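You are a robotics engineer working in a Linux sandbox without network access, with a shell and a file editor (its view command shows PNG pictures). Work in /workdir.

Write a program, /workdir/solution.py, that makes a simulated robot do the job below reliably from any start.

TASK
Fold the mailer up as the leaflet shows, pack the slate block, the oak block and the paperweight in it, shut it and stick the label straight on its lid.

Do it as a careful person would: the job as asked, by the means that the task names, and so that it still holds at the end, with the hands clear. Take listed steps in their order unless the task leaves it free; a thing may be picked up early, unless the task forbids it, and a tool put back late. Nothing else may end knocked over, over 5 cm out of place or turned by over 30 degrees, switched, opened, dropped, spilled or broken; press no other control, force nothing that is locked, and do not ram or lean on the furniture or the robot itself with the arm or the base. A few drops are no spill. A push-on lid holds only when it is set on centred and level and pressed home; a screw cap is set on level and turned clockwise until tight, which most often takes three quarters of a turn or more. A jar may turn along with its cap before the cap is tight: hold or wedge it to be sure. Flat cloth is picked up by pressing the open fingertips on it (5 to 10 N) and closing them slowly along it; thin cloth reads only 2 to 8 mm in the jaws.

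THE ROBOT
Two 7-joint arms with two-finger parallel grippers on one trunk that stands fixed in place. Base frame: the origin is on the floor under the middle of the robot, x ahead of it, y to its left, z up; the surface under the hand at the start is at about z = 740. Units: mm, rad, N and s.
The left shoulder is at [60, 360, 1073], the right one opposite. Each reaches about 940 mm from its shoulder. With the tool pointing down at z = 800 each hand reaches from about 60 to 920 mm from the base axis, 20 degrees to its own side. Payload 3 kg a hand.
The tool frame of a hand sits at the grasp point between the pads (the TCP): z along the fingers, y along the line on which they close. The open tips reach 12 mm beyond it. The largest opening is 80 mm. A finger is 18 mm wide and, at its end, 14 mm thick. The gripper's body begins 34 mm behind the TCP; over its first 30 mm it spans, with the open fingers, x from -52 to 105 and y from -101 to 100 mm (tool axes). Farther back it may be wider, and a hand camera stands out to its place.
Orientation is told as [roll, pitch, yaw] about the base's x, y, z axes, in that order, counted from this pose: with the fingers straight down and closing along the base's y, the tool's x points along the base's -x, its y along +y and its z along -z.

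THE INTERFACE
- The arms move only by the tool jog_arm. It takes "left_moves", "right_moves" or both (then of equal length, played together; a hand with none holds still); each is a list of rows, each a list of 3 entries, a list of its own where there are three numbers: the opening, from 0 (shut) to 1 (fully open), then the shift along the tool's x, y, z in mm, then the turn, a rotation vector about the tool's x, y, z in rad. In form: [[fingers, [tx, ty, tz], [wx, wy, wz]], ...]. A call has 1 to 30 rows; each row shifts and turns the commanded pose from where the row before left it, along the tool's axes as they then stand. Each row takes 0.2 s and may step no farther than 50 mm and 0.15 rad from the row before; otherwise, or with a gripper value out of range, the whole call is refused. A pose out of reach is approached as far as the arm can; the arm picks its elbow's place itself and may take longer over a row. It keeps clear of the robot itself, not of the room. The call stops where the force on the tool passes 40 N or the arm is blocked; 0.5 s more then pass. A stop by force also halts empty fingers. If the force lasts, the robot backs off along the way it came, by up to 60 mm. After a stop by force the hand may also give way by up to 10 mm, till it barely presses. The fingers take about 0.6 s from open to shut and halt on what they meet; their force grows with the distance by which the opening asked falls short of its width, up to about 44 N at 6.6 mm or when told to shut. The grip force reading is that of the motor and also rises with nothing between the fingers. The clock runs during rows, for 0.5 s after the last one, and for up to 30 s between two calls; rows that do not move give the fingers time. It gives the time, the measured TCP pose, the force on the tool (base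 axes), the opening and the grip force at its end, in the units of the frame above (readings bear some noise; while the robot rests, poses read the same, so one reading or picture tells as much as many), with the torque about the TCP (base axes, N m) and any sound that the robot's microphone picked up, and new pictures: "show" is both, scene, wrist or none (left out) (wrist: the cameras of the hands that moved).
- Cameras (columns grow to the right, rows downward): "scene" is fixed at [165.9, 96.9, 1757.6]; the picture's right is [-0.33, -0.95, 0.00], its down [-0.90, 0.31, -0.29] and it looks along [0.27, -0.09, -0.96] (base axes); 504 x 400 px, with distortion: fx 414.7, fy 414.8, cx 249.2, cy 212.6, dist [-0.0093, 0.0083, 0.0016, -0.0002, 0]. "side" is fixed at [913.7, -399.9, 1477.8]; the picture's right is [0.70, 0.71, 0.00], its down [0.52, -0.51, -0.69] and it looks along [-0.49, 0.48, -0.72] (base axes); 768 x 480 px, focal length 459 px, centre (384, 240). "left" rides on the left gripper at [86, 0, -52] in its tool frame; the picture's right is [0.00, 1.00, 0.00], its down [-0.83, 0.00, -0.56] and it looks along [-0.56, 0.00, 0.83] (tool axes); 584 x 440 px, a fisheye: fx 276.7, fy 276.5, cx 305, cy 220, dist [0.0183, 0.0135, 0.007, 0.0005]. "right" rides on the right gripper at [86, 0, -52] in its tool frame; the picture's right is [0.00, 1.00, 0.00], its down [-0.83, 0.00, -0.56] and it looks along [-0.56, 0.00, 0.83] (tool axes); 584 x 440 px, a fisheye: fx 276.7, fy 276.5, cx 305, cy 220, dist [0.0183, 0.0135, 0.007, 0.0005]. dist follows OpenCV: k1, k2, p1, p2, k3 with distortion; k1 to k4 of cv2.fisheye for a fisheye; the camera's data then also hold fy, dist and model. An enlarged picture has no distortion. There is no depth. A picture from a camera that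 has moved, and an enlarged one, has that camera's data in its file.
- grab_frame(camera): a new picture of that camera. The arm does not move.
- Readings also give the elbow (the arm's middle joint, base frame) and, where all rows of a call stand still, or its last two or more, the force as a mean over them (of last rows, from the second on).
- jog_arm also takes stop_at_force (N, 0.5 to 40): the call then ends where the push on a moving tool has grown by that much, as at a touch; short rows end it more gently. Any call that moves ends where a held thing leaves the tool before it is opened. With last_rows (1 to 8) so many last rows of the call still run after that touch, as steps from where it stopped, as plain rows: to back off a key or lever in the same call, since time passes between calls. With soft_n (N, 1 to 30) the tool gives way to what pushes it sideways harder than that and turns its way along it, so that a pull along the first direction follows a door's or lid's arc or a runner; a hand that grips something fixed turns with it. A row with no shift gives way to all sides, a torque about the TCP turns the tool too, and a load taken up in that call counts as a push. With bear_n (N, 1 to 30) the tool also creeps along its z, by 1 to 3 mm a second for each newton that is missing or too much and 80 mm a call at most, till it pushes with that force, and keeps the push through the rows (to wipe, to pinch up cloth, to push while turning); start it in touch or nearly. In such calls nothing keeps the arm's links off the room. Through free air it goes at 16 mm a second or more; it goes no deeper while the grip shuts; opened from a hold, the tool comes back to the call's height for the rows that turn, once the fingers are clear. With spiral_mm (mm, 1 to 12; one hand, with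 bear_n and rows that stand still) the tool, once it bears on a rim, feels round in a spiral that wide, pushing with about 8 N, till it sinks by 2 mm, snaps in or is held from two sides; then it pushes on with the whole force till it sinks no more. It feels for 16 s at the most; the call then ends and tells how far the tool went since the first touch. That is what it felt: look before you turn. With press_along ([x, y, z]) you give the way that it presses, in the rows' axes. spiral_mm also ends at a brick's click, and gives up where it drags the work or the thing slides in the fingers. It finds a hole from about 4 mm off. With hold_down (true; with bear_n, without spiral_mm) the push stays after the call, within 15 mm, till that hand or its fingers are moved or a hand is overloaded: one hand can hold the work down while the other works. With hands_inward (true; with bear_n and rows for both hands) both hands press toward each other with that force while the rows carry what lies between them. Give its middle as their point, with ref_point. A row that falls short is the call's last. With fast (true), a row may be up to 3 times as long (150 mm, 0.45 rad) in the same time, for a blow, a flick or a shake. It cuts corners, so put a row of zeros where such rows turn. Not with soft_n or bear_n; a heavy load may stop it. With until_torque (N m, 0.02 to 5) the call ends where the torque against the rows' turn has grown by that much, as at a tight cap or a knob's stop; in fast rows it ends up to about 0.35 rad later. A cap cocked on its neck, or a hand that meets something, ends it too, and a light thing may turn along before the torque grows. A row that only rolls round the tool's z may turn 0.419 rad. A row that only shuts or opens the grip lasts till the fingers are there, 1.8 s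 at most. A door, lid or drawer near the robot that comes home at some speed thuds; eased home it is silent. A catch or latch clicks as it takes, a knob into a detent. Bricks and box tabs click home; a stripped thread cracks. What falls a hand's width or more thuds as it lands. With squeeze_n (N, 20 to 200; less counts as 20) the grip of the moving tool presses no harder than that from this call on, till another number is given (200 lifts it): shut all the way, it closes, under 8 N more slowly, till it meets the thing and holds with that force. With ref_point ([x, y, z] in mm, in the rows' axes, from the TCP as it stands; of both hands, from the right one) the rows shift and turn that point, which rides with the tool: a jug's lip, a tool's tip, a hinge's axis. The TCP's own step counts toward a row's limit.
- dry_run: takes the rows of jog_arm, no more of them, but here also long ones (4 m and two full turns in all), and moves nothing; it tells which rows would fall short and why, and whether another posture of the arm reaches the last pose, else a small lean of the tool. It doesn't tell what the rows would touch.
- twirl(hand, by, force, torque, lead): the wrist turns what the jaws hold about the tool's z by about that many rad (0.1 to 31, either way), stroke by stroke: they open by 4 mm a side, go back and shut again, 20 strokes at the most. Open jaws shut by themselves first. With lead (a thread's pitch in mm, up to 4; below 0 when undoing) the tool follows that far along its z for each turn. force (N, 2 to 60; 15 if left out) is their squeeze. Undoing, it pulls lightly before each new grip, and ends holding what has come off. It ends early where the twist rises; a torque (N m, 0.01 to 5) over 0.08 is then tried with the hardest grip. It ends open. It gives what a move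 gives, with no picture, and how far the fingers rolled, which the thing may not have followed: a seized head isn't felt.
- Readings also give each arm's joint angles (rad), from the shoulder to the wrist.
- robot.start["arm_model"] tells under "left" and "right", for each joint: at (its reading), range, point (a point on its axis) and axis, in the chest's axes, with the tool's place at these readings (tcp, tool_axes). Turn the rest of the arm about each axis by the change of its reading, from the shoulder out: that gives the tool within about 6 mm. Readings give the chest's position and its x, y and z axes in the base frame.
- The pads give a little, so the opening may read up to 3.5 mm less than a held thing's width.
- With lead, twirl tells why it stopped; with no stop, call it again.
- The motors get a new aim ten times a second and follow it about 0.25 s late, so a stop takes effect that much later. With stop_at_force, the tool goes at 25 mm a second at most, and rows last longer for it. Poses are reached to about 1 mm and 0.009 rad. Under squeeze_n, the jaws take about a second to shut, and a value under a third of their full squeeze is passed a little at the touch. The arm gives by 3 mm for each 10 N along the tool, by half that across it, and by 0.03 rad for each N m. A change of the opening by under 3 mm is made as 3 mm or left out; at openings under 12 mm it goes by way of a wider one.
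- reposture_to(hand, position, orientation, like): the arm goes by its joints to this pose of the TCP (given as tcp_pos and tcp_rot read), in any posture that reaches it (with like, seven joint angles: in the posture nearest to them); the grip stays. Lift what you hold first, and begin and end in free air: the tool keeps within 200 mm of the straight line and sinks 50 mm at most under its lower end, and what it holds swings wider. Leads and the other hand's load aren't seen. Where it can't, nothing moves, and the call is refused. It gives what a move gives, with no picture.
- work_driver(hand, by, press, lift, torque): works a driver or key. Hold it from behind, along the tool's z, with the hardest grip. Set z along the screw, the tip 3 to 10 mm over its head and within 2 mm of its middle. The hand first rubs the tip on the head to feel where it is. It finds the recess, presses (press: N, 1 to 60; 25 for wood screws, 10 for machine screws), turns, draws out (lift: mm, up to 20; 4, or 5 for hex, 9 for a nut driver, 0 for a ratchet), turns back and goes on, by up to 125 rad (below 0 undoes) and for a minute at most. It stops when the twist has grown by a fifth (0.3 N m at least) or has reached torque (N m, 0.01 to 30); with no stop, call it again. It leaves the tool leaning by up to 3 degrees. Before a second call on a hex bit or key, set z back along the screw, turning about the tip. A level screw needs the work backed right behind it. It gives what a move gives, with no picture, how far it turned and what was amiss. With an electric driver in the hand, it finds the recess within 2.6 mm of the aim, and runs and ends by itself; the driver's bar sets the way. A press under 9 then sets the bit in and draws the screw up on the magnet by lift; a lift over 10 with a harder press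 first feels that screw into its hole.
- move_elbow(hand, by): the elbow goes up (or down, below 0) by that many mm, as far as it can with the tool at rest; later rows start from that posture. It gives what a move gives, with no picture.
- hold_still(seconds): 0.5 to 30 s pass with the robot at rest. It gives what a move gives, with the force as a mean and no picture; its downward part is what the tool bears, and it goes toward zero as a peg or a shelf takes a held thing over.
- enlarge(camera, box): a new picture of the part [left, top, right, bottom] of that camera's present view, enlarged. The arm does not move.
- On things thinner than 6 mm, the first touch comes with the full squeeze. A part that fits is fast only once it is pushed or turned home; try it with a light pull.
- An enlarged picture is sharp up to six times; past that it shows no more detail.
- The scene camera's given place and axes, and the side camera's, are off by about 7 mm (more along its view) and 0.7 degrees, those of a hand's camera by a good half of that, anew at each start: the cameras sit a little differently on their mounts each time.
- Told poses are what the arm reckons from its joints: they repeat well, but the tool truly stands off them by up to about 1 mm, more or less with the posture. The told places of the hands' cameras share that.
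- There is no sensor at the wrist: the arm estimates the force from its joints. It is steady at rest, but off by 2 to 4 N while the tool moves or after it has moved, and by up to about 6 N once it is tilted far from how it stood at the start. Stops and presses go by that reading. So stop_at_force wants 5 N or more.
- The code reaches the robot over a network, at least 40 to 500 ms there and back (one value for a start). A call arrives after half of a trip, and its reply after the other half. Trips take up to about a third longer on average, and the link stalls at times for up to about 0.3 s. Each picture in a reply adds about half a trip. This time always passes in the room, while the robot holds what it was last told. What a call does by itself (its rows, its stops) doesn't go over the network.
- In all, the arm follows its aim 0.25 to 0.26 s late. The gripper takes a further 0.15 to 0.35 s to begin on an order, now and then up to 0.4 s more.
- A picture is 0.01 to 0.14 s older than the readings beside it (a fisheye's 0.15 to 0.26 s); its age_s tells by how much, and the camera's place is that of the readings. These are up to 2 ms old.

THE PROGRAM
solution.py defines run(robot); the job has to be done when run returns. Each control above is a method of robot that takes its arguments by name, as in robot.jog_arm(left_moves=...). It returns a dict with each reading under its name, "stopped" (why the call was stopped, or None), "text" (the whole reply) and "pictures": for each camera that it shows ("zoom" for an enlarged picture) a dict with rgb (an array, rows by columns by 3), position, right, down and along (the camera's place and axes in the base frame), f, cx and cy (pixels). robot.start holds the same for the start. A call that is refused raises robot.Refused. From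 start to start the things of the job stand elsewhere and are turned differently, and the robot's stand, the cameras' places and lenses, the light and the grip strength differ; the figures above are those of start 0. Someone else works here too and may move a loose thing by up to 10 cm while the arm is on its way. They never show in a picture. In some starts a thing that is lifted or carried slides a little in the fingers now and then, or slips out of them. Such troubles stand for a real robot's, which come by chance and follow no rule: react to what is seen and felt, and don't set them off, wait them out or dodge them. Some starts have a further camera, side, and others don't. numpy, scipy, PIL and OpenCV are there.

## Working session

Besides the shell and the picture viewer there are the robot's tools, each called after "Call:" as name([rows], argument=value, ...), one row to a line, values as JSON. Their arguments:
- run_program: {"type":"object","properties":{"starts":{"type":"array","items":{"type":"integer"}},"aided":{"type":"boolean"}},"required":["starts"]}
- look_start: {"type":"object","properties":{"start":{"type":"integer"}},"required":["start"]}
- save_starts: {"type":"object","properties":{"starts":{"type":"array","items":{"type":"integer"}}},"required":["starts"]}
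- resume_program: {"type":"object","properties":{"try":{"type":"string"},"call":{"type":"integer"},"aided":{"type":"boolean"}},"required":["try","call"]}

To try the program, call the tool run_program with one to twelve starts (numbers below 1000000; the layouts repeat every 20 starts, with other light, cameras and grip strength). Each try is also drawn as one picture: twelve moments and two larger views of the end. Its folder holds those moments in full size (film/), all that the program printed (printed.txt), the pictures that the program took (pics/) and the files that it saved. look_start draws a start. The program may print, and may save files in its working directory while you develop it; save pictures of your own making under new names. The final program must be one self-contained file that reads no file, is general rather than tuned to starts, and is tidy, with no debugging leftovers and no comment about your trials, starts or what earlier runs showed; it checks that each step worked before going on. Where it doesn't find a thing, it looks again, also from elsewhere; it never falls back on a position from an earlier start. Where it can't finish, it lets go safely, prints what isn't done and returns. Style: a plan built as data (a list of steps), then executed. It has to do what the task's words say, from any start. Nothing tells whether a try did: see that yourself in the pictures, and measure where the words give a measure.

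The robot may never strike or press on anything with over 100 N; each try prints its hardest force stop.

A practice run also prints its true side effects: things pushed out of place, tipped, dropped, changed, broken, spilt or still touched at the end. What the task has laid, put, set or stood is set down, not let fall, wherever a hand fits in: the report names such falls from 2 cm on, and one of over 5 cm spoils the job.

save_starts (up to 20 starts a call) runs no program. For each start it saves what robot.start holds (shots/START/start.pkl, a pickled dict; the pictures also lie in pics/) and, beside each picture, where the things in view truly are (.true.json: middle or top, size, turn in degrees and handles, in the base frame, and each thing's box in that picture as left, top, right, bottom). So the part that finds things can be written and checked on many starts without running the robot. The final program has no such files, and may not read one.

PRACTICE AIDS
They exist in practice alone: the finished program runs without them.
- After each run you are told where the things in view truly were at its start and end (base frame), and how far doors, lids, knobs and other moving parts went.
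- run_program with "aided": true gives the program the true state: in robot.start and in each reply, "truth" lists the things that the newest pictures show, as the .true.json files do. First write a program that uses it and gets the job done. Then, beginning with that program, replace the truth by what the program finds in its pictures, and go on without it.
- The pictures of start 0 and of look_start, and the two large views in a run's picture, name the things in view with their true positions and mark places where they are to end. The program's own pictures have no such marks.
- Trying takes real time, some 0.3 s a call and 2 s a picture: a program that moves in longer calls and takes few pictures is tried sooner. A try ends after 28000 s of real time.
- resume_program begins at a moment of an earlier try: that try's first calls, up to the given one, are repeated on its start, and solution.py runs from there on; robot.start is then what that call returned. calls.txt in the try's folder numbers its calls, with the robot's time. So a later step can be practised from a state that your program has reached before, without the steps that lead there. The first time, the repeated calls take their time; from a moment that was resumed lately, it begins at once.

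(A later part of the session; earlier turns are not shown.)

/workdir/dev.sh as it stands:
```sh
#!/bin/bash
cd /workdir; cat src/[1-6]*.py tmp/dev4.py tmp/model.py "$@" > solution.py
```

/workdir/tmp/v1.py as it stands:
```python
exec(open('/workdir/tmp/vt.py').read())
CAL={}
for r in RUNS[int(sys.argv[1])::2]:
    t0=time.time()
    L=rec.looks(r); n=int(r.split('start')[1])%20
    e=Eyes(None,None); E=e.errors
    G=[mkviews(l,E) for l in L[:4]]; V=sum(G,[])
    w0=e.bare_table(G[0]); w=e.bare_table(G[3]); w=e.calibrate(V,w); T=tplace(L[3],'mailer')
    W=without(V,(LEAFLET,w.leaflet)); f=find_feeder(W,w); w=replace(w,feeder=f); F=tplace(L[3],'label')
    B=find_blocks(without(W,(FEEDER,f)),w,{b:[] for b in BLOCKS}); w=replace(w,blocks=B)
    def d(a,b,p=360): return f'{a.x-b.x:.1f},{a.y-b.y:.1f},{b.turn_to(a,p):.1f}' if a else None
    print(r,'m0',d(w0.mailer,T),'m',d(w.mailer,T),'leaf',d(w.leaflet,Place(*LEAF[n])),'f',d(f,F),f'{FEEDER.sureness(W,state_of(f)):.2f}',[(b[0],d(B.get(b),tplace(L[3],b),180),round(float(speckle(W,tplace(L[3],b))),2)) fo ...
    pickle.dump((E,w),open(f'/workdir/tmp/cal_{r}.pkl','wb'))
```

```bash
cd /workdir && cat src/50_plan.py src/15_model.py
```

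```text
# ================================================================ the job, as a list of tasks

Task = namedtuple('Task', 'name done build ways result')    # build(world, **way) gives its steps
Stage = namedtuple('Stage', 'site tasks')                   # done in one place, best near `site`: x, and y from the bench
Plan = namedtuple('Plan', 'name way margin steps postures reach outcome')


def fold(name, done, build, ways, result):
    def in_place(world, side, **way):
        return [Within(world.mailer.seen_from(side)), *build(mirrored_angles(world.angles, side), **way)]
    return Task(name, done, in_place, ways, lambda world: world.folded(result))


def past(least, *panels):
    return lambda world: all(world.angles[panel] >= least for panel in panels)


def at_end(*ends):
    """The hand on the side of that end works there, and the other one holds."""
    return [dict(side=end, holder=HANDS[end < 0], worker=HANDS[end > 0]) for end in ends]


def any_way(**choices):
    return [dict(side=side, holder=holder, worker=worker, **dict(zip(choices, values)))
            for values in product(*choices.values()) for side in (1, -1) for holder, worker in (HANDS, HANDS[::-1])]


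def grasps(*cameras):
    return [dict(hand=hand, camera=camera, height=height) for height in (CARRY, HIGH) for hand in HANDS[::-1] for camera in cameras]


def side_wall(name, end):
    ears, outer = [('front ear', end), ('back ear', end)], ('outer', end)
    roll = fold(f'roll the {name} side in', lambda world: world.locked(end), roll_side, at_end(end), {})
    return [fold(f'fold the {name} ears in', lambda world: past(68, *ears)(world) or past(22, outer)(world), fold_ears, at_end(end),
                 dict.fromkeys(ears, 87)),
            fold(f'raise the {name} side', past(22, outer), raise_side, at_end(end), {outer: 38}),
            roll._replace(result=lambda world: world.with_latched(end))]


def packing(name):
    def without(world):
        return replace(world, blocks={other: place for other, place in world.blocks.items() if other != name})
    return Task(f'pack the {name}', lambda world: name not in world.blocks, partial(pack_block, name=name), grasps(0, 180), without)


WINGS = ('wing', 1), ('wing', -1)

JOB = [
    Stage(None, [
        fold('loosen the front wall', past(7, 'front'), loosen_front, any_way(turn=(0, 25, -25)), {'front': 14}),
        fold('raise the front wall', past(68, 'front'), raise_front, any_way(turn=(0, 25), skew=(1, -1)), {'front': 82})]),
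    Stage((460, 350), [
        fold('raise the back wall', past(55, 'back'), raise_back, at_end(1, -1), {'back': 78})]),
    Stage((475, 425), side_wall('right', 1)),
    Stage((490, 385), side_wall('left', -1)),
    Stage((490, 385), [
        *map(packing, BLOCKS),
        fold('crease the tuck', past(25, 'tuck'), crease_tuck,
             [dict(side=1, holder='right', worker='left'), dict(side=-1, holder='left', worker='right')], {'tuck': 42}),
        fold('crease the lid', past(17, 'lid'), crease_lid,
             [dict(side=1, worker='left'), dict(side=-1, worker='right')], {'lid': 35, 'tuck': 36}),
        fold('crease the left wing', past(20, WINGS[1]), crease_wing, at_end(-1), {WINGS[1]: 34, 'lid': 28}),
        fold('crease the right wing', past(20, WINGS[0]), crease_wing, at_end(1), {WINGS[0]: 34, 'lid': 26}),
        fold('put the wings in', past(75, *WINGS), put_wings_in, at_end(1), {**dict.fromkeys(WINGS, 88), 'lid': 39, 'tuck': 40}),
        fold('shut the lid', past(85, 'lid'), shut_lid, at_end(-1, 1), {'lid': 91, 'tuck': 90}),
        Task('lay the label on', lambda world: world.label, stick_label, any_way(slew=(0, 25, -25, 50, -50), skew=(25, 45, 0)),
             lambda world: replace(world, label=world.mailer)),
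        Task('press the label down', lambda world: world.label and world.pressed, press_label,
             [dict(hand=hand, bearing=bearing) for bearing in (-90, -65, -115, 90, 65, 115) for hand in HANDS],
             lambda world: replace(world, pressed=True))]),
]


# ================================================================ choosing where and how to do a task

def lookout(hand, target, roll=0):
    """A pose, clear of the work, from which the hand's camera sees the target."""
    position = REST[hand][0]
    away = position[:2] - (target.x, target.y)
    bearing = np.degrees(np.arctan2(away[1], away[0]))
    slant = np.degrees(np.arctan2(np.linalg.norm(away) + 86, position[2] + 30))
    return position, attitude(bearing + roll, max(0, slant - 27), bearing), FULL


def shortfall(plans):
    return sum(max(0, Planner.GOOD - plan.margin) for plan in plans)


class Planner:
    GOOD = 20.      # a margin, in mm, that leaves nothing to be wished

    def __init__(self, arms, linkages):
        self.arms, self.linkages = arms, linkages
        self.accepted = {}          # for each stage, the shortfall at the best site that was found
        self.known = {}             # for each task, the best way last found and its margin
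        self.refusals = Counter()   # for each task, how often it has ruled out a site
        self.failures = Counter()   # for each task and way

    def rehearse(self, world, task, way, at_least):
        outcome = task.result(world)
        steps = task.build(world, **way)
        used = {step.hand for step in steps if isinstance(step, Reach)}
        steps += [Within(BASE), *[Reach(hand, lookout(hand, outcome.mailer), HIGH) for hand in HANDS if hand in used]]
        rehearsal, fixtures, doubt = Rehearsal(steps, self.arms.aim), world.fixtures(), 10 * self.failures[task.name, str(way)]
        (reach, aloof), cloud = rehearsal.hand_balls(), cKDTree(world.mailer.points(mailer_points(world.angles)))
        margin, postures = clearance(reach, fixtures) + 8, None
        if aloof.any():
            margin = min(margin, cloud_clearance(reach[aloof], cloud) + 6)
        if margin - doubt > at_least:
            arm_margin, postures = rehearsal.choose(self.linkages, self.arms.joints(), fixtures, cloud, at_least + doubt)
            margin = min(margin, arm_margin)
        return Plan(task.name, str(way), min(margin, self.GOOD + 5) - doubt, steps, postures, reach, outcome)

    def best_way(self, world, task, at_least=-60.):
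        """The first way of doing a task that keeps a good margin, or else the best one; None if none is above `at_least`.
        The way that was best before is tried first, and is kept if what limits it has not changed."""
        best, (known_way, known_margin) = None, self.known.get(task.name, (None, np.inf))
        for way in sorted(task.ways, key=lambda way: str(way) != known_way):
            plan = self.rehearse(world, task, way, at_least)
            if plan.postures and plan.margin > at_least:
                best, at_least = plan, plan.margin + 1
                self.known[task.name] = plan.way, plan.margin
            if plan.way == known_way and abs(plan.margin - known_margin) < .1 or best and best.margin > self.GOOD + 3:
                break
        return best

    def all_in_turn(self, world, tasks, allowed):
        """Plans for these tasks, or None if their shortfall is more than is allowed. Those that were tight before are tried first."""
        worlds, plans = [world], {}
        for task in tasks:
            worlds.append(task.result(worlds[-1]))
        for task, before in sorted(zip(tasks, worlds), key=lambda pair: -self.refusals[pair[0].name]):
            at_least = max(-60, self.GOOD - allowed + shortfall(plans.values()))
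            plan = plans[task.name] = self.best_way(before, task, at_least)
            if not plan:
                self.refusals[task.name] += 1
                return None
        return [plans[task.name] for task in tasks]

    @staticmethod
    def free_room(world, places):
        """The least room round the mailer in these places, where its floor has to be on the table."""
        points, floor = mailer_points(world.angles), np.c_[rectangle(186, 103), np.zeros(4)]
        outline = np.vstack([place.points(points) for place in places])
        nearest = min(place.points(floor)[:, 0].min() for place in places)
        return min(clearance(as_balls(outline), world.fixtures()), nearest - world.edge, outline[:, 0].min() - 190)

    def sites(self, world, stage):
        x, y = max(stage.site[0], world.edge + 75), world.bench + stage.site[1]
        offsets = sorted(product(range(-120, 121, 30), range(-90, 91, 30), (0, -12, 12)),
                         key=lambda offset: np.linalg.norm(np.multiply(offset, (1, 1.2, 5))))
        sites = [Place(x + dx, y + dy, turn - 90) for dx, dy, turn in offsets]
        return [site for site in sites if self.free_room(world, [site]) > 15][:40]

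    def route(self, world, goal):
        """Places through which the mailer can be drawn to the goal."""
        def through(*places):
            legs = zip(places, places[1:])
            return [a.towards(b, share) for a, b in legs
                    for share in np.linspace(0, 1, 2 + int(max(a.distance(b) / 25, abs(a.turn_to(b)) / 7)))[1:]]

        start = world.mailer
        needed = min(15, self.free_room(world, [start]) - 1)
        ways = [through(start, goal)]
        if self.free_room(world, ways[0]) < needed:
            middle = start.towards(goal, .5)
            ways += [through(start, Place(middle.x + dx, middle.y + dy, start.towards(goal, share).yaw), goal)
                     for dx, dy, share in product(range(-100, 101, 50), range(-100, 101, 50), (0, .5, 1))]
        return max(ways, key=lambda way: min(self.free_room(world, way), needed) - .1 * len(way))

    def choose_site(self, world, stage, tasks):
        """Where the mailer is to stand for these tasks, and their plans there."""
        movable = stage.site and world.angles['lid'] < 15
        site, plans = world.mailer, self.all_in_turn(world, tasks if movable else tasks[:1], 300)
        least = shortfall(plans) + max(0, -self.free_room(world, [site])) if plans else 300
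        if not movable or least <= self.accepted.get(id(stage), 0) + 10:
            return site, plans
        least -= 8
        for tried, other in enumerate(self.sites(world, stage)):
            if least <= .4 * tried:
                break
            there = self.all_in_turn(replace(world, mailer=other), tasks, least)
            if there:
                site, plans, least = other, there, shortfall(there)
        self.accepted[id(stage)] = least
        return site, plans

    @staticmethod
    def room_for(world, places, plans):
        """Balls that cover the room which the mailer and the hands need close above the table."""
        points = mailer_points(world.angles)
        balls = np.vstack([np.empty((0, 4))] + [as_balls(place.points(points)) for place in places]
                          + [plan.reach for plan in plans if len(plan.outcome.blocks) == len(world.blocks)])
        return balls[balls[:, 2] - balls[:, 3] < TABLE + 35]

    def parking(self, world, name, needed, wanted):
        """A plan that takes a block out of the room that is needed next and, if it can, of that wanted later."""
        others = [block_box(*other) for other in world.blocks.items() if other[0] != name]
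        grid = level_grid(np.arange(world.edge + 55, world.leaflet.x, 25), np.arange(world.bench + 60, world.bench + TABLE_WIDTH, 25), 10)
        balls = np.c_[grid.reshape(-1, 3), np.full(grid[..., 0].size, 40)][:, None]
        from_shoulder = np.hypot(balls[:, 0, 0] - 60, abs(balls[:, 0, 1]) - 360)
        merits = (4 * np.minimum(gap(balls, needed), 20) + np.clip(gap(balls, wanted), -10, 25)
                  + 3 * np.minimum(clearance(balls, others), 25) + 1.5 * np.minimum(clearance(balls, world.fixtures()), 85)
                  + .3 * np.minimum(np.linalg.norm(balls[:, 0, :3] - world.mailer.origin, axis=1), 330)
                  - .1 * np.linalg.norm(balls[:, 0, :3] - world.blocks[name].origin, axis=1)
                  - .6 * np.maximum(0, abs(from_shoulder - 560) - 180))
        best = None
        for tried, (ball, yaw) in enumerate(product(balls[np.argsort(-merits)[:12], 0], (0, 90))):
            spot = Place(*ball[:2], yaw)
            task = Task(f'move the {name} aside', None, partial(park_block, name=name, spot=spot), grasps(0, 180, 90, 270),
                        lambda before: replace(before, blocks={**before.blocks, name: spot}))
            best = self.best_way(world, task, best.margin + 2 if best else -60) or best
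            if best and best.margin >= self.GOOD - 5 - tried:
                break
        return best

    def regrasping(self, world):
        """A plan that sets a block down anew if, where it lies, it is hard to take the way it is packed."""
        room = self.room_for(world, [world.mailer], [])
        for name in world.blocks:
            taking = self.best_way(world, Task(f'take the {name}', None, partial(take_block, name=name), grasps(0, 180), replace))
            margin = taking.margin if taking else -60
            plan = margin < 5 and self.parking(world, name, room, room)
            if plan and plan.margin > margin + 8:
                return plan
        return None

    def next_plan(self, world, stage):
        """What to do next for this stage: clear a block away, slide the mailer, or its next task."""
        tasks = [task for task in stage.tasks if not task.done(world)]
        regrasping = stage is JOB[-1] and self.regrasping(world)
        if regrasping:
            return regrasping
        site, plans = self.choose_site(world, stage, tasks)
        way = [world.mailer]
        if plans and site is not world.mailer:
            way += self.route(world, site)
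            ways = [dict(side=side, holder=holder) for side, holder in ((1, 'left'), (-1, 'right'), (1, 'right'), (-1, 'left'))]
            plans.insert(0, self.best_way(world, Task('slide the mailer', None, partial(slide, way=way[1:]), ways,
                                                      lambda before: replace(before, mailer=site))))
        if not plans or not plans[0]:
            return None
        needed = self.room_for(world, way if len(way) > 1 else [], plans if len(way) > 1 or not stage.site else plans[:1])
        for name, place in world.blocks.items():
            if len(needed) and clearance(needed, [block_box(name, place)]) < (8 if len(way) == 1 else 14):
                return self.parking(world, name, needed, np.vstack([needed, self.room_for(world, way[-1:], plans)]))
        return plans[0]


# ================================================================ a model of the arms and the room

class Linkage:
    """Kinematics of one arm, for many postures (rows of joint angles) at a time."""

    # Balls that cover the hand, in the tool's frame: x, y, z and radius.
    HAND = np.array([(0, 0, z, 46) for z in (-245, -210, -175, -140)]
                    + [(0, y, -62, 28) for y in np.linspace(-75, 75, 7)]
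                    + [(93, 0, -60, 20), (74, 0, -73, 14), (54, 0, -87, 14), (-32, 0, -62, 22)]
                    + [(0, y, z, 14) for y in (-47, 47) for z in (-2, -22)], float)
    SHOULDERS = np.array([(0, y, -88, 34) for y in (-72, -40, 40, 72)], float)

    def __init__(self, start, hand):
        model, chest = start['arm_model'][hand], vec(*start['chest position'])
        self.at, self.range = np.array(model['at']), np.array(model['range'])
        self.points = np.array(model['point']) + chest
        self.axes = np.array([unit(axis) for axis in model['axis']])
        self.crosses = [cross_matrix(axis) for axis in self.axes]
        self.tcp, self.tool = np.array(model['tcp']) + chest, np.array(model['tool_axes']).T
        self.handedness = 1 if hand == 'right' else -1
        self.rest = vec(0, -.3, 0, 2.55, 0, .87, 0)
        self.seeds = np.random.default_rng(0).uniform([-2, -1.2, -2.4, 1.2, -2, 0, -3], [2, 1.2, 2.4, 2.8, 2, 2.4, 1.5], (70, 7))

    def forward(self, q):
        R, t = np.tile(np.eye(3), (len(q), 1, 1)), np.zeros((len(q), 3))
        points, axes = np.empty((2, len(q), 7, 3))
        sines, cosines = np.sin(q - self.at)[:, :, None, None], np.cos(q - self.at)[:, :, None, None]
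        for i, K in enumerate(self.crosses):
            points[:, i], axes[:, i] = R @ self.points[i] + t, R @ self.axes[i]
            R = R @ (np.eye(3) + sines[:, i] * K + (1 - cosines[:, i]) * (K @ K))
            t = points[:, i] - R @ self.points[i]
        return R @ self.tcp + t, R @ self.tool, points, axes

    @staticmethod
    def jacobian(tcp, points, axes):
        return np.concatenate([np.cross(axes, tcp[:, None] - points) / 300, axes], 2)

    def agility(self, q):
        """How far the postures are from singular ones, near which the arm may swing unforeseeably."""
        tcp, _, points, axes = self.forward(q)
        J = self.jacobian(tcp, points, axes)
        return np.sqrt(abs(np.linalg.eigvalsh(J.transpose(0, 2, 1) @ J)[:, 0]))

    def follow(self, q, p, R, rounds=2):
        """The postures after the least change that takes the tool to a pose, and how far they miss it."""
        for _ in range(rounds):
            tcp, tool, points, axes = self.forward(q)
            error = np.c_[(p - tcp) / 300, Rotation.from_matrix(R @ tool.transpose(0, 2, 1)).as_rotvec()]
            J = self.jacobian(tcp, points, axes)
            change = (J @ np.linalg.solve(J.transpose(0, 2, 1) @ J + 1e-3 * np.eye(6), error[:, :, None]))[:, :, 0]
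            q = q + change / np.maximum(1, abs(change).max(1, keepdims=True) / .5)
        return q, 300 * np.linalg.norm(error, axis=1)

    def postures(self, p, R, known):
        """Postures of many kinds that reach a pose, the one next to `known` first."""
        q = np.vstack([known, self.rest, self.seeds])
        for _ in range(18):
            q, miss = self.follow(np.clip(q, *self.range.T), p, R, 1)
        found = []
        for candidate in q[(miss < 2) & (self.slack(q) > .05)]:
            if all(abs(candidate - other).max() > .25 for other in found):
                found.append(candidate)
        return np.array(found).reshape(-1, 7)

    def slack(self, q):
        """How far the joints are from their ends, and the elbow from being straight (rad)."""
        return np.minimum(np.minimum(q - self.range[:, 0], self.range[:, 1] - q).min(-1), q[..., 3] - .55)

    def wander(self, way):
        """How far the tool strays from the straight line on a way through postures, and how far it sinks below its ends."""
        tcps = self.forward(way.reshape(-1, 7))[0].reshape(*way.shape[:-1], 3)
        astray = np.linalg.norm(tcps - np.linspace(tcps[0], tcps[-1], len(tcps)), axis=-1).max(0)
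        return astray, np.minimum(tcps[0], tcps[-1])[..., 2] - tcps[..., 2].min(0)

    def stations(self, start, end):
        """Postures on the straight way between two, so close together that the controller takes no other way."""
        for count in range(1, 7):
            stops = np.linspace(start, end, count + 1)
            astray, sink = self.wander(np.linspace(stops[:-1], stops[1:], 9))
            if astray.max() < 130 and sink.max() < 25 and abs(end - start).max() < 1.3 * count:
                break
        return stops[1:-1]

    def balls(self, q):
        """Balls (x, y, z, radius) that cover the arm: 7 on its pillar and upper arm, 17 on the forearm, then the hand."""
        tcp, tool, points, axes = self.forward(q)
        shoulder, elbow, wrist, hub = points[:, 1], points[:, 3], points[:, 4], self.handedness * axes[:, 5]
        back = axes[:, 4] * np.sign((axes[:, 4] * (elbow - wrist)).sum(1, keepdims=True))
        rods = [(shoulder - 280 * Z, shoulder, 75, 4), (.7 * shoulder + .3 * points[:, 2], points[:, 2], 62, 3),
                (elbow - 55 * axes[:, 3], elbow + 55 * axes[:, 3], 58, 3), (wrist + 210 * back, elbow, 60, 4),
                (wrist + 90 * hub + 30 * back, wrist + 50 * hub + 200 * back, 36, 5),
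                (wrist, wrist + 80 * hub, 52, 3), (wrist, tcp - 207 * tool[:, :, 2], 48, 2)]
        centres = [np.linspace(a, b, count, axis=1) for a, b, _, count in rods]
        centres.append(tcp[:, None] + self.HAND[:, :3] @ tool.transpose(0, 2, 1))
        radii = np.r_[np.repeat([rod[2] for rod in rods], [rod[3] for rod in rods]), self.HAND[:, 3]]
        return np.dstack([np.concatenate(centres, 1), np.broadcast_to(radii, (len(q), len(radii)))])


PILLAR, UPPER_ARM, FOREARM, ARM, HAND = slice(0, 4), slice(0, 7), slice(7, 24), slice(0, 24), slice(24, None)


def as_balls(points):
    return np.c_[points, np.zeros(len(points))]


def gap(a, b):
    """The least gap between two sets of balls, for each posture."""
    a, b = (np.float32(balls - (500, 0, 900, 0)) for balls in (a, b))
    p, q = a[..., :3], np.swapaxes(b[..., :3], -1, -2)
    squares = (p * p).sum(-1, keepdims=True) + (q * q).sum(-2, keepdims=True) - 2 * p @ q
    return (np.sqrt(abs(squares)) - a[..., :, None, 3] - b[..., None, :, 3]).min((-1, -2))


def gap_between_arms(a, b):
    """How near the hands come to each other is settled by the poses, so it is left out."""
    return np.minimum(gap(a[..., ARM, :], b), gap(a[..., HAND, :], b[..., ARM, :]))


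def clearance(balls, boxes):
    """The least gap between balls and upright boxes (place, lower corner, upper corner)."""
    least = np.full(balls.shape[:-2], 999.)
    for place, lower, upper in boxes:
        local = place.local(balls[..., :3])
        beyond = np.maximum(np.subtract(lower, local), local - upper)
        outside = np.linalg.norm(np.maximum(beyond, 0), axis=-1) + np.minimum(beyond.max(-1), 0)
        least = np.minimum(least, (outside - balls[..., 3]).min(-1))
    return least


def cloud_clearance(balls, cloud):
    gaps = np.full(balls.shape[:-1], 999.)
    near = np.linalg.norm(np.maximum(np.maximum(cloud.mins - balls[..., :3], balls[..., :3] - cloud.maxes), 0), axis=-1) < 130
    gaps[near] = cloud.query(balls[near][:, :3])[0] - balls[near][:, 3]
    return gaps.min(-1)
```

```bash
cd /workdir && export OMP_NUM_THREADS=1 OPENBLAS_NUM_THREADS=1; sed -i 's/{b:\[\] for b in BLOCKS}/{b:[NOWHERE] for b in BLOCKS}/' tmp/v1.py; (python3 tmp/v1.py 0 > tmp/o0.txt 2>&1 &  python3 tmp/v1.py 1 > tmp/o1.txt 2>&1; wait); cat tmp/o0.txt tmp/o1.txt; printf '\n\n' >> src/30_vision.py; printf '\n\n' >> src/35_eyes.py; ./dev.sh; python3 -c "import solution" ; rm -f log.txt; cat tmp/lg.sh
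```

```text
072_start0 m0 -2.7,-2.1,-0.2 m -0.7,-0.4,-0.2 leaf -8.0,-30.0,0.0 f -2.5,1.8,0.1 0.73 [('s', '1.8,1.7,0.7', 0.05), ('o', '1.9,2.1,-0.0', 0.03), ('p', '2.4,0.2,0.6', 0.27)] 16s
072_start13 m0 -0.6,-2.2,0.0 m 0.6,0.3,-0.4 leaf 0.0,-20.0,3.0 f 8.9,4.3,0.2 0.73 [('s', '1.0,0.2,-0.2', 0.03), ('o', '1.3,-0.8,-1.3', 0.1), ('p', '0.6,-0.7,-0.6', 0.38)] 17s
080_start21 m0 0.6,-4.4,-0.2 m 0.7,0.4,0.3 leaf -3.0,10.0,0.0 f -2.0,1.3,0.1 0.75 [('s', '3.0,-0.6,-0.1', 0.04), ('o', '4.1,-1.4,-0.2', 0.06), ('p', '2.0,-0.8,-0.1', 0.31)] 16s
080_start29 m0 -4.2,4.4,-1.0 m 0.4,-0.1,-0.5 leaf -5.0,0.0,-3.0 f 0.7,0.1,-0.3 0.71 [('s', '0.9,-0.9,0.0', 0.02), ('o', '-0.8,-1.0,-0.6', 0.03), ('p', '-0.9,-0.6,0.1', 0.28)] 13s
080_start36 m0 3.0,-5.2,1.0 m -0.0,-0.7,-0.2 leaf 5.0,0.0,0.0 f 1.1,2.0,0.3 0.75 [('s', '1.2,-1.4,0.2', 0.03), ('o', '0.5,-2.0,-0.4', 0.11), ('p', '-0.3,-1.1,0.2', 0.35)] 16s
084_start27 m0 -1.3,5.2,0.2 m -0.6,0.8,-0.0 leaf -13.0,-10.0,0.0 f -0.4,1.0,-0.0 0.68 [('s', '-0.4,1.9,-0.5', 0.04), ('o', '-0.9,0.3,-0.8', 0.05), ('p', '-0.0,1.2,-1.4', 0.18)] 15s
084_start38 m0 1.6,2.6,-0.2 m 0.2,-0.2,0.0 leaf 0.0,10.0,0.0 f -0.0,1.3,-0.8 0.76 [('s', '1.1,-0.8,0.3', 0.03), ('o', '1.2,-0.7,0.4', 0.06), ('p', '0.5,-1.2,0.9', 0.19)] 14s
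084_start44 m0 -5.3,-4.1,0.4 m -1.1,0.1,0.4 leaf 0.0,10.0,3.0 f -1.2,1.8,0.6 0.76 [('s', '0.5,-0.3,0.6', 0.05), ('o', '2.3,-0.4,0.7', 0.05), ('p', '0.3,0.9,0.9', 0.17)] 15s
072_start12 m0 -4.4,-2.7,0.1 m -0.8,-0.4,0.4 leaf 5.0,-10.0,0.0 f -0.7,0.8,0.4 0.73 [('s', '-0.6,0.2,-0.1', 0.06), ('o', '-0.9,-0.4,0.1', 0.14), ('p', '-0.1,-0.6,1.1', 0.46)] 12s
072_start8 m0 -4.9,-2.3,0.0 m -0.5,-0.3,-0.9 leaf 8.0,-10.0,3.0 f 4.2,-1.3,-0.5 0.68 [('s', '-2.2,-3.3,-0.5', 0.04), ('o', '-1.5,-2.6,0.4', 0.06), ('p', '-2.7,-0.9,-0.2', 0.34)] 13s
080_start23 m0 -1.9,-3.2,-0.2 m -0.7,-0.6,0.0 leaf -8.0,-20.0,6.0 f 1.3,0.3,0.8 0.73 [('s', '-1.3,0.5,0.4', 0.04), ('o', '-0.9,0.3,0.2', 0.09), ('p', '-1.1,0.7,-0.4', 0.35)] 13s
080_start31 m0 -4.3,0.7,0.6 m -0.7,-0.9,0.5 leaf -8.0,30.0,-6.0 f -0.9,0.6,0.5 0.74 [('s', '1.8,0.3,0.7', 0.07), ('o', '1.7,0.2,-0.5', 0.12), ('p', '0.7,-0.2,0.1', 0.35)] 14s
084_start22 m0 2.6,0.5,0.0 m 0.1,0.1,0.4 leaf 2.0,10.0,0.0 f 8.8,2.6,0.3 0.69 [('s', '0.9,0.6,0.1', 0.05), ('o', '1.2,0.1,1.2', 0.08), ('p', '1.0,-0.5,-0.3', 0.32)] 16s
084_start33 m0 -3.5,-4.1,-1.0 m -0.3,1.3,-0.5 leaf -5.0,0.0,0.0 f -0.8,1.4,-0.4 0.76 [('s', '-1.2,1.2,-0.4', 0.03), ('o', '-1.0,0.9,-2.2', 0.03), ('p', '-0.8,1.8,-1.2', 0.23)] 17s
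084_start41 m0 -0.5,-8.7,0.2 m 0.9,0.2,0.1 leaf 5.0,10.0,-3.0 f 0.6,1.4,0.0 0.66 [('s', '1.7,-1.3,-0.4', 0.04), ('o', '1.7,-1.5,-0.4', 0.04), ('p', '1.0,-1.1,-0.1', 0.3)] 15s
#!/bin/bash
# lg.sh run [from to [width]]
f=$(ls -d /workdir/runs/$1*/log.txt | head -1)
if [ -z "$2" ]; then grep -E ' > |SETBACK|DEVI|^END|^STOPPED' $f | sed 's/stopped in row//; s/the force on the tool passed its limit/FORCE/; s/(the readings.*//' | cut -c1-170
else awk -v a=$2 -v b=$3 '$1+0>=a && $1+0<=b && /^  [0-9]/' $f | sed 's/ jog_//; s/the force on the tool passed its limit/FORCE/; s/(the readings.*//' | cut -c1-${4:-170}; fi
```

```bash
cd /workdir && cat src/40_folds.py
```

```text
# ================================================================ plans for folding
# Each is written for the working hand at the mailer's +x end; the other end is its mirror image.

LOW, HIGH = 150., 300.          # heights for crossing over the flat blank and over the upright lid


def grip(hand, pose, least=.8, most=6.):
    """Shuts the jaws and makes sure that something of the right thickness is in them."""
    def check(job):
        if not least <= job.arms.width(hand) <= most:
            raise Setback(f'the {hand} jaws shut to {job.arms.width(hand):.0f} mm')
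    return [move(hand, opened(pose, 0), 10, squeeze_n=200), Call(check)]


def bear_down(hand, pose, force, forward=0.):
    return [Touch(hand, pose), Press(hand, vec(0, -forward, -force))]


def let_up(hand, pose):
    return move(hand, shifted(pose, z=14), 4)


# ---------------------------------------------------------------- the front wall

def floor_hold(x, turn):
    return tip_at(vec(x, 28, BOARD), -Z, attitude(turn - 90, 33, turn + 90), FULL)


def loosen_front(angles, holder, worker, turn, force=14.):
    """Lifts the front wall's edge off the table by the friction of a pad's corner, till the crease gives."""
    R = attitude(-65)
    corner = R @ vec(np.sign(R[1, 0]) * 8.6, finger_towards(R, -Y) * FULL / 2, 12)

    def edge(wall, overlap, z=.6):
        return on_panel('front', {'front': wall}, 78, FRONT_EDGE + overlap) - corner + z * Z, R, FULL

    def bear_on_edge(job):
        before = job.push(worker)
        job.move({worker: [edge(0, 6)]}, 1.5)
        job.offset[worker] += np.clip((force - (job.push(worker) - before) @ Y) / 1.3, -1, 10) * Y

    hold, on_floor = floor_hold(30, turn), tip_at(vec(40, -25, BOARD), -Z, R, FULL)
    return [Reach(worker, shifted(on_floor, z=7), LOW), Touch(worker, on_floor),
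            move(worker, [shifted(on_floor, z=30), edge(0, -10, 30), edge(0, -10, 3)], 25),
            Reach(holder, shifted(hold, z=7), LOW), *bear_down(holder, hold, 24, 5),
            move(worker, [edge(0, -8), edge(0, -3)], 3), Call(bear_on_edge), move(worker, edge(0, 6), 1.5),
            move(worker, [edge(wall, 6) for wall in (8, 12, 20, 24, 28, 32, 36, 40)], 3),
            move(worker, [edge(30, 4), edge(20, 2), edge(14, -3), edge(14, -20), edge(14, -20, 30)], 4),
            let_up(holder, hold)]


def raise_front(angles, holder, worker, turn, skew):
    """Gets a fingertip under the loosened wall and folds it far enough over that it springs back upright."""
    def behind(wall, overlap=None):
        R = attitude(skew * np.interp(wall, [90, 141], [25, 12]) - 90, 8, -90)
        frame = panel_frame('front', {'front': wall})[0]
        edge = on_panel('front', {'front': wall}, 80 if skew > 0 else np.interp(wall, [40, 100], [35, 72]), FRONT_EDGE)
        overlap = np.interp(wall, [30, 70, 90], [6, 4, 1.5]) if overlap is None else overlap
        depth, push, finger = np.interp(wall, [8, 14, 40, 80], [5, 8, 8, 12]), frame[:, 2], finger_towards(R, -X)
        if R[:, 2] @ push >= 0:
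            return tip_at(edge + depth * frame[:, 1] + overlap * push, push, R, FULL, finger)
        across = unit(np.cross(R[:, 2], np.cross(-frame[:, 1], push)))
        return tip_at(edge + depth * R[:, 2] + overlap * across, across, R, FULL, finger)

    hold = floor_hold(-40, turn)
    return [Reach(holder, shifted(hold, z=7), LOW), Reach(worker, shifted(behind(8, -10), z=6), LOW),
            *bear_down(holder, hold, 20), move(worker, [behind(8, -10), behind(8)], 3),
            move(worker, [behind(wall) for wall in (14, 22, 30)], 4), move(worker, [behind(wall) for wall in (40, 50, 60)], 6),
            move(worker, [behind(wall) for wall in range(70, 131, 10)], 10), move(worker, behind(143), 4), Wait(8),
            move(worker, [behind(wall) for wall in range(125, 64, -15)]
                 + [shifted(behind(65), y=-10), shifted(behind(65), y=-10, z=60)], 14),
            let_up(holder, hold)]


def front_pinch(angles, x=-52, lean=25, depth=18):
    """The jaws astride the front wall, clear of the work at the +x end."""
    return (on_panel('front', angles, x, FRONT_EDGE + depth, BOARD / 2),
            rot(X, 90 - angles['front']) @ attitude(180, lean, 180), 50)


def take_front(hand, pinch, height):
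    before = shifted(pinch, y=-15)
    return [Reach(hand, backed(before, 50), height), move(hand, [before, pinch], 15), *grip(hand, pinch)]


def leave_front(hand, pinch):
    before = shifted(pinch, y=-15)
    return [move(hand, pinch, 10), move(hand, [before, backed(before, 55)], 20)]


def tilted(pinch, angle, lift):
    """The pinch that tips the whole mailer up about the foot of its front wall."""
    foot, turn = vec(0, -51.5, BOARD / 2), rot(X, angle)
    return foot + turn @ (pinch[0] - foot) + lift * Z, turn @ pinch[1], 0


def tip_up(hand, pinch, *tilts):
    return [PutBack(hand, [move(hand, opened(pinch, 0), 10, turn=.07)]),
            move(hand, [tilted(pinch, *tilt) for tilt in tilts], 15, turn=.1)]


def slide(world, side, holder, way):
    """Draws the mailer over the table by its front wall, through these places."""
    pinch = front_pinch(world.angles)
    path = [BASE.local_pose(place.seen_from(side).pose(shifted(opened(pinch, 0), z=2))) for place in way]
    return [Within(world.mailer.seen_from(side)), *take_front(holder, pinch, HIGH if world.angles['back'] > 20 else LOW),
            Within(BASE), move(holder, path, 15, turn=.07),
            Within(way[-1].seen_from(side)), move(holder, opened(pinch, 0), 4), *leave_front(holder, pinch)]


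# ---------------------------------------------------------------- the back wall

def raise_back(angles, holder, worker):
    """Tips the blank up to get a finger under the tuck, then swings the back wall over by that long lever."""
    def lever(wall, bend=1., out=0):
        R = attitude(-90, np.interp(wall, [15, 60, 120], [56, 50, 40]), 0)
        chain, finger = {'back': wall, 'lid': 10 * bend, 'tuck': 2 * bend}, finger_towards(R, X)
        edge = on_panel('tuck', chain, 77.5 + out - np.interp(wall, [60, 110], [0, 6]), np.interp(wall, [30, 70, 120], [245, 258, 250]))
        corners = list(product((-8.7, 8.7), (0, finger * 14), (0, 22)))
        return edge - support(R, corners, panel_normal('tuck', chain)) - R @ vec(0, finger * FULL / 2, -10), R, FULL

    pinch = front_pinch(angles, -30, 0, 20)
    on_floor = tip_at(vec(-45, 0, BOARD), -Z, attitude(-90, 14, 90), 50)
    on_flap = tip_at(vec(-175, 0, BOARD), -Z, attitude(180, 20, 180), 66)
    return [*take_front(holder, pinch, LOW), *tip_up(holder, pinch, (5, 30), (42, 40)),
            Reach(worker, lever(13, 0, 55), 170), move(worker, lever(13, 0), 15),
            move(holder, [tilted(pinch, 25, 25), tilted(pinch, 0, 0)], 15, turn=.1), *leave_front(holder, pinch),
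            Reach(holder, shifted(on_floor, z=25), 130), move(holder, shifted(on_floor, z=7), 6), *bear_down(holder, on_floor, 16),
            move(worker, [lever(wall) for wall in (10, 16, 25, 35, 45, 55, 66)], 18),
            move(worker, [lever(50, .6), lever(38, .3), lever(28, .1)], 25), let_up(holder, on_floor),
            Reach(holder, shifted(on_flap, z=7), 130), *bear_down(holder, on_flap, 18),
            move(worker, [lever(wall, min(1, (wall - 20) / 40)) for wall in range(40, 131, 10)], 18),
            move(worker, lever(139), 8), Wait(8),
            move(worker, [lever(wall, (wall - 75) / 60) for wall in range(130, 70, -10)] + [lever(70, 0), lever(70, 0, 70)], 25),
            let_up(holder, on_flap)]


# ---------------------------------------------------------------- the side walls

def fold_ears(angles, holder, worker):
    """Hooks each ear part of the way in, then folds both over so that they spring back square."""
    def between(x, y, opening, turn=0):
        R = attitude(180 + turn, 54, turn)
        return vec(x, y, 18) - 12 * R[:, 2], R, opening

    def hook(end, ear, radius, opening=0, turn=0):
        R, cos, sin = between(0, 0, 0, turn)[1], np.cos(np.radians(ear)), np.sin(np.radians(ear))
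        point = vec(90 + radius * cos + 1.5 * sin, end * (52 - radius * sin + 1.5 * cos), 18)
        return tip_at(point, vec(-sin, -end * cos, 0), R, opening, finger_towards(R, end * Y) if opening else 0)

    def back(ear, radius):
        return hook(1, ear, radius, np.interp(ear, [0, 30, 50, 70], [66, 52, 36, 30]), np.interp(ear, [30, 90], [0, 22]))

    def front(ear, radius):
        return hook(-1, ear, radius)

    pinch = front_pinch(angles)
    return [*take_front(holder, pinch, HIGH), Reach(worker, shifted(between(163, 27, 72), z=10), HIGH),
            move(worker, between(118, 27, 72), 15),
            move(worker, [back(*at) for at in ((0, 26), (30, 28), (50, 32), (70, 35), (92, 34))], 8),
            move(worker, [back(65, 37), back(40, 38), shifted(back(35, 38), x=40)], 15),
            move(worker, [shifted(front(0, 26), 45, -20), shifted(front(0, 26), y=-20)], 25),
            move(worker, [front(*at) for at in ((0, 26), (30, 28), (50, 30), (70, 32), (90, 30))], 8),
            move(worker, [front(65, 32), front(38, 34), shifted(front(35, 34), x=35)], 15),
            move(worker, between(150, 2, 70), 20),
            *[move(worker, between(x, 0, opening), 8)
              for x, opening in ((118, 70), (112, 50), (100, 30), (85, 20), (72, 20), (72, 40), (69, 56))],
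            Wait(8), move(worker, between(72, 0, 20), 10), move(worker, [between(135, 0, 20), shifted(between(175, 0, 20), z=60)], 15),
            *leave_front(holder, pinch)]


def side_angles(outer, rolled):
    rim = min(.55 * rolled, 90)
    return {('outer', 1): outer, ('rim', 1): rim, ('inner', 1): rolled - rim}


def raise_side(angles, holder, worker):
    """Lifts the mailer to get a pad under the side flap's end, and creases the outer wall upward."""
    def under(outer, bend=1., out=0):
        R, flap = attitude(-90, np.interp(outer, [30, 80], [40, 22]), 0), side_angles(outer, 14 * bend)
        edge = on_panel(('inner', 1), flap, FLAP_EDGE, -20) + out * X
        return (edge - support(R, [(0, 0, 0), (0, 0, 18)], panel_normal(('inner', 1), flap))
                - R @ vec(0, finger_towards(R, X) * FULL / 2, -6), R, FULL)

    pinch = front_pinch(angles)
    return [*take_front(holder, pinch, HIGH), *tip_up(holder, pinch, (20, 40)),
            Reach(worker, under(10, 0, 40), HIGH), move(worker, under(10, 0), 15), move(holder, opened(pinch, 0), 10, turn=.07),
            move(worker, [under(12, .5)] + [under(outer) for outer in (18, 30, 45, 60, 80)], 12),
            move(worker, [under(60, .6), under(40, 0), under(30, 0), under(30, 0, 35), shifted(under(30, 0, 35), z=50)], 20),
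            *leave_front(holder, pinch)]


def roll_side(angles, holder, worker):
    """Rolls the inner wall over the ears and presses its tab home. Until one side is locked the back wall
    leans outward, so the holding hand then keeps it upright by the tuck."""
    def rolling(outer, rolled):
        R, flap = attitude(-90, np.interp(rolled, [0, 90, 135], [20, 12, 0]), 0), side_angles(outer, rolled)
        push, finger = panel_normal(('inner', 1), flap), finger_towards(R, -X)
        if rolled < 20:
            return (on_panel(('inner', 1), flap, FLAP_EDGE, -22) - support(R, [(0, 0, 0), (0, -finger * 5.5, 22)], push)
                    - R @ vec(0, finger * 45.5, -10), R, 52)
        return tip_at(on_panel(('inner', 1), flap, 167.1 + np.interp(rolled, [20, 90, 135], [43, 47, 56]), -22), push, R, 52, finger)

    def cupping(outer, lean, opening):
        """For a flap that is half rolled: one pad stands it up while the other finger comes over it."""
        R = attitude(-90, lean, 0)
        top = on_panel(('outer', 1), side_angles(outer, 0), 149, -22)
        return top - R @ vec(0, finger_towards(R, X) * opening / 2, 12), R, opening

    def astride(opening, x, z=41):
        return vec(x, -22, z), attitude(-90), opening

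    def press_home(job):
        """The squeeze lays the wall flat, with its tab over the slot, and the palm pushes it in as the jaws part.
        A tab that digs into the floor on the way comes free when they ease off."""
        def squeeze(z):
            job.move({worker: [astride(0, 90, z)] * 4}, 5, {'squeeze_n': 200})
            return job.arms.width(worker) < 11

        def part(z, lower):
            job.move({worker: [astride(12, 90, between) for between in np.linspace(z, lower, 7)[1:]]}, 2)

        def bear(opening, z, force):
            while z > 18 and (tare - job.push(worker))[2] < (12 if 'click' in job.arms.heard else force):
                z -= 1.5
                job.move({worker: [astride(opening, 90, z)]}, 1, {'squeeze_n': 20})
            return z

        job.arms.heard, tare, pressed = '', job.push(worker), 0
        for _ in range(6):
            if squeeze(39):
                part(39, 33)
                if 'click' not in job.arms.heard and squeeze(33):
                    z, pressed = bear(0, 33, 25), pressed + 1
                    part(z, z - .6)
                    bear(12, z - .6, 28)
                    job.wait(4)
                job.move({worker: [astride(12, 90)]}, 3)
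            if 'click' in job.arms.heard or pressed > 1 and rolled > 150:
                job.world = job.world.with_latched(job.frame.side)
                return
            job.move({worker: [astride(job.arms.width(worker) + 5, 88)] * 3}, 5)
        raise Setback('the tab of the inner wall did not click home')

    def by_tuck(wall, opening=0, forward=0):
        return on_panel('tuck', {'back': wall}, -45, TUCK_EDGE - 20, BOARD / 2), rot(X, wall - 90 + forward) @ attitude(180), opening

    if angles['outer', -1] < 75:
        pinch, upright = by_tuck(angles['back'], 70, min(14, 90 - angles['back'])), shifted(by_tuck(88.5), z=-1)
        hold = [Reach(holder, backed(pinch, 40), HIGH), move(holder, pinch, 15), *grip(holder, pinch),
                move(holder, [by_tuck(wall) for wall in np.linspace(angles['back'], 82, 3)[1:]] + [upright], 10)]
        let_go = [move(holder, opened(upright, 40), 10), move(holder, backed(opened(upright, 40), 50), 20)]
    else:
        hold, let_go = take_front(holder, front_pinch(angles), HIGH), leave_front(holder, front_pinch(angles))
    outer, rolled = angles['outer', 1], angles['rim', 1] + angles['inner', 1]
    if rolled > 150:
        roll = [Reach(worker, astride(52, 69.5, 100), HIGH)]
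    elif rolled > 65:
        roll = [Reach(worker, shifted(cupping(outer - 12, 40, FULL), 60, 0, 50), HIGH), move(worker, cupping(outer - 12, 40, FULL), 12),
                move(worker, [cupping(wall, 40, FULL) for wall in np.linspace(outer, 90, 4)], 6),
                move(worker, [cupping(90, lean, opening) for lean, opening in ((40, 66), (40, 52), (25, 52), (10, 52))], 8),
                move(worker, rolling(90, 128), 8)]
    else:
        roll = [Reach(worker, shifted(rolling(38, 0), x=20), HIGH),
                move(worker, [rolling(*at) for at in ((38, 0), (50, 6), (70, 12), (90, 15), (90, 30), (90, 50))], 10),
                move(worker, [rolling(90, part) for part in (70, 90, 110, 128)], 8)]
    return [*hold, *roll, move(worker, [astride(opening, 95.5 - opening / 2) for opening in (52, 52, 42, 42, 32, 32, 22, 22)], 5),
            Call(press_home), move(worker, [astride(24, 90)] * 2, 3), move(worker, astride(24, 90, 106), 15), *let_go]


# ---------------------------------------------------------------- the lid
# Nothing latches the lid: the spring of its wings and its tuck holds it, so these are creased no further than need be.

def lid_angles(lid, tuck=0, wing=0):
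    return {'back': 90, 'lid': lid, 'tuck': tuck, ('wing', 1): wing}


def tuck_pinch(lid, tuck, opening=0, ahead=0):
    """The jaws astride the tuck's edge at the -x end, where turning it is mostly a roll of the wrist."""
    return (on_panel('tuck', lid_angles(lid, tuck), -58, LID_EDGE + 44, BOARD / 2),
            rot(X, lid + tuck + ahead) @ attitude(0, 70, 180), opening)


def take_tuck(hand, angles):
    pinch = tuck_pinch(angles['lid'], angles['tuck'], 60)
    return [Reach(hand, backed(pinch, 55), HIGH), move(hand, pinch, 15), *grip(hand, pinch)]


def leave_tuck(hand, lid, tuck):
    pinch = tuck_pinch(lid, tuck, 60)
    return [move(hand, opened(pinch, 0), 12, turn=.1), move(hand, pinch, 10), move(hand, backed(pinch, 70), 20)]


def crease_tuck(angles, holder, worker):
    """Here the holding hand is at the +x end."""
    pinch = mirrored(front_pinch(angles))
    return [*take_front(holder, pinch, HIGH), *take_tuck(worker, angles),
            move(worker, [tuck_pinch(lid, tuck, ahead=3) for lid, tuck in ((-3, 12), (-6, 25), (-9, 45), (-11, 65), (-12, 86))], 12, turn=.1),
            Wait(6), *leave_tuck(worker, -2, 52), *leave_front(holder, pinch)]


def crease_lid(angles, worker):
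    return [*take_tuck(worker, angles),
            move(worker, [tuck_pinch(lid, tuck) for lid, tuck in ((20, 28), (35, 22), (50, 20), (62, 20))], 12, turn=.1),
            Wait(8), move(worker, tuck_pinch(48, 30), 12, turn=.1), *leave_tuck(worker, 36, 42)]


def on_wing(wing, lid):
    R, bent = rot(X, .7 * lid) @ attitude(-90, 32, 0), lid_angles(lid, wing=wing)
    return tip_at(on_panel(('wing', 1), bent, 127, 177), panel_normal(('wing', 1), bent), R, FULL, finger_towards(R, -X))


def crease_wing(angles, holder, worker):
    lid = 14
    return [*take_tuck(holder, angles), move(holder, tuck_pinch(lid, 22), 12, turn=.1),
            Reach(worker, shifted(on_wing(-15, lid), 30, 0, 60), HIGH), move(worker, on_wing(-15, lid), 20),
            move(worker, [on_wing(wing, lid) for wing in (0, 20, 40, 60, 80, 92)], 8),
            move(worker, [on_wing(60, lid), on_wing(35, lid), shifted(on_wing(35, lid), 30, 0, 80)], 12),
            *leave_tuck(holder, 28, 42)]


def put_wings_in(angles, holder, worker):
    """Both hands press the wings square and draw the lid down till the side walls have them."""
    def both(poses, speed):
        return Move({worker: poses, holder: [mirrored(pose) for pose in poses]}, speed, {'turn': .06})

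    start = shifted(on_wing(25, angles['lid']), 20, 0, 50)
    return [Reach(worker, start, HIGH), Reach(holder, mirrored(start), HIGH), both([on_wing(25, angles['lid'])], 15),
            both([on_wing(*at) for at in ((55, 24), (75, 20), (95, 20), (95, 30), (95, 40), (70, 40))], 6),
            both([shifted(on_wing(70, 40), 25), shifted(on_wing(70, 40), 70, 0, 90)], 15)]


def shut_lid(angles, holder, worker):
    """Rolls the tuck down with one finger and shuts the lid with the other."""
    def on_tuck(lid, tuck, radius, back=0, opening=None):
        R, bent = rot(X, -back) @ attitude(0), lid_angles(lid, tuck)
        point = on_panel('tuck', bent, 22, LID_EDGE + radius)
        if opening is None:
            hinge, corner = on_panel('lid', bent, 0, 118.3), on_panel('lid', bent, 0, LID_EDGE)
            opening = np.interp(point[2], [hinge[2], corner[2]], [hinge[1], corner[1]]) - point[1]
        return point - R @ vec(0, finger_towards(R, -Y) * opening / 2, 12), R, opening

    def on_lid(lid, spare):
        point = on_panel('lid', lid_angles(lid), 22, LID_EDGE - 48)
        opening = point[1] - on_panel('lid', lid_angles(lid), 0, LID_EDGE, BOARD / 2)[1] + BOARD / 2 + spare
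        return point + vec(0, -opening / 2, 12), attitude(0), opening

    start = on_tuck(angles['lid'], min(angles['tuck'] - 8, 60), 46, 15, 78)
    rolling = ((40, 55, 46, 10, 78), (42, 70, 46, 5, 78), (44, 85, 46, 0, 78), (46, 100, 46, 0, 78), (48, 113, 44), (55, 113, 36), (62, 112, 28))
    closing = ((66, 8), (72, 12), (80, 14), (86, 16), (90, 16))
    R = attitude(180, 22, 180)
    rim = vec(-96.5, 7, 69.5) - 12 * R[:, 2], R, 56
    return [Reach(holder, backed(rim, 30), HIGH), move(holder, shifted(rim, z=6), 8), *bear_down(holder, rim, 14),
            Reach(worker, shifted(start, z=30), HIGH), move(worker, start, 10),
            *[move(worker, [on_tuck(*at)] * 2, 5) for at in rolling], *[move(worker, [on_lid(*at)] * 2, 4) for at in closing],
            move(worker, shifted(on_lid(90, 16), z=-6), 2), Wait(10), move(worker, shifted(on_lid(90, 16), z=6), 3),
            move(worker, shifted(on_lid(90, 16), z=60), 15), move(holder, backed(rim, 14), 4), move(holder, backed(rim, 50), 15)]
```

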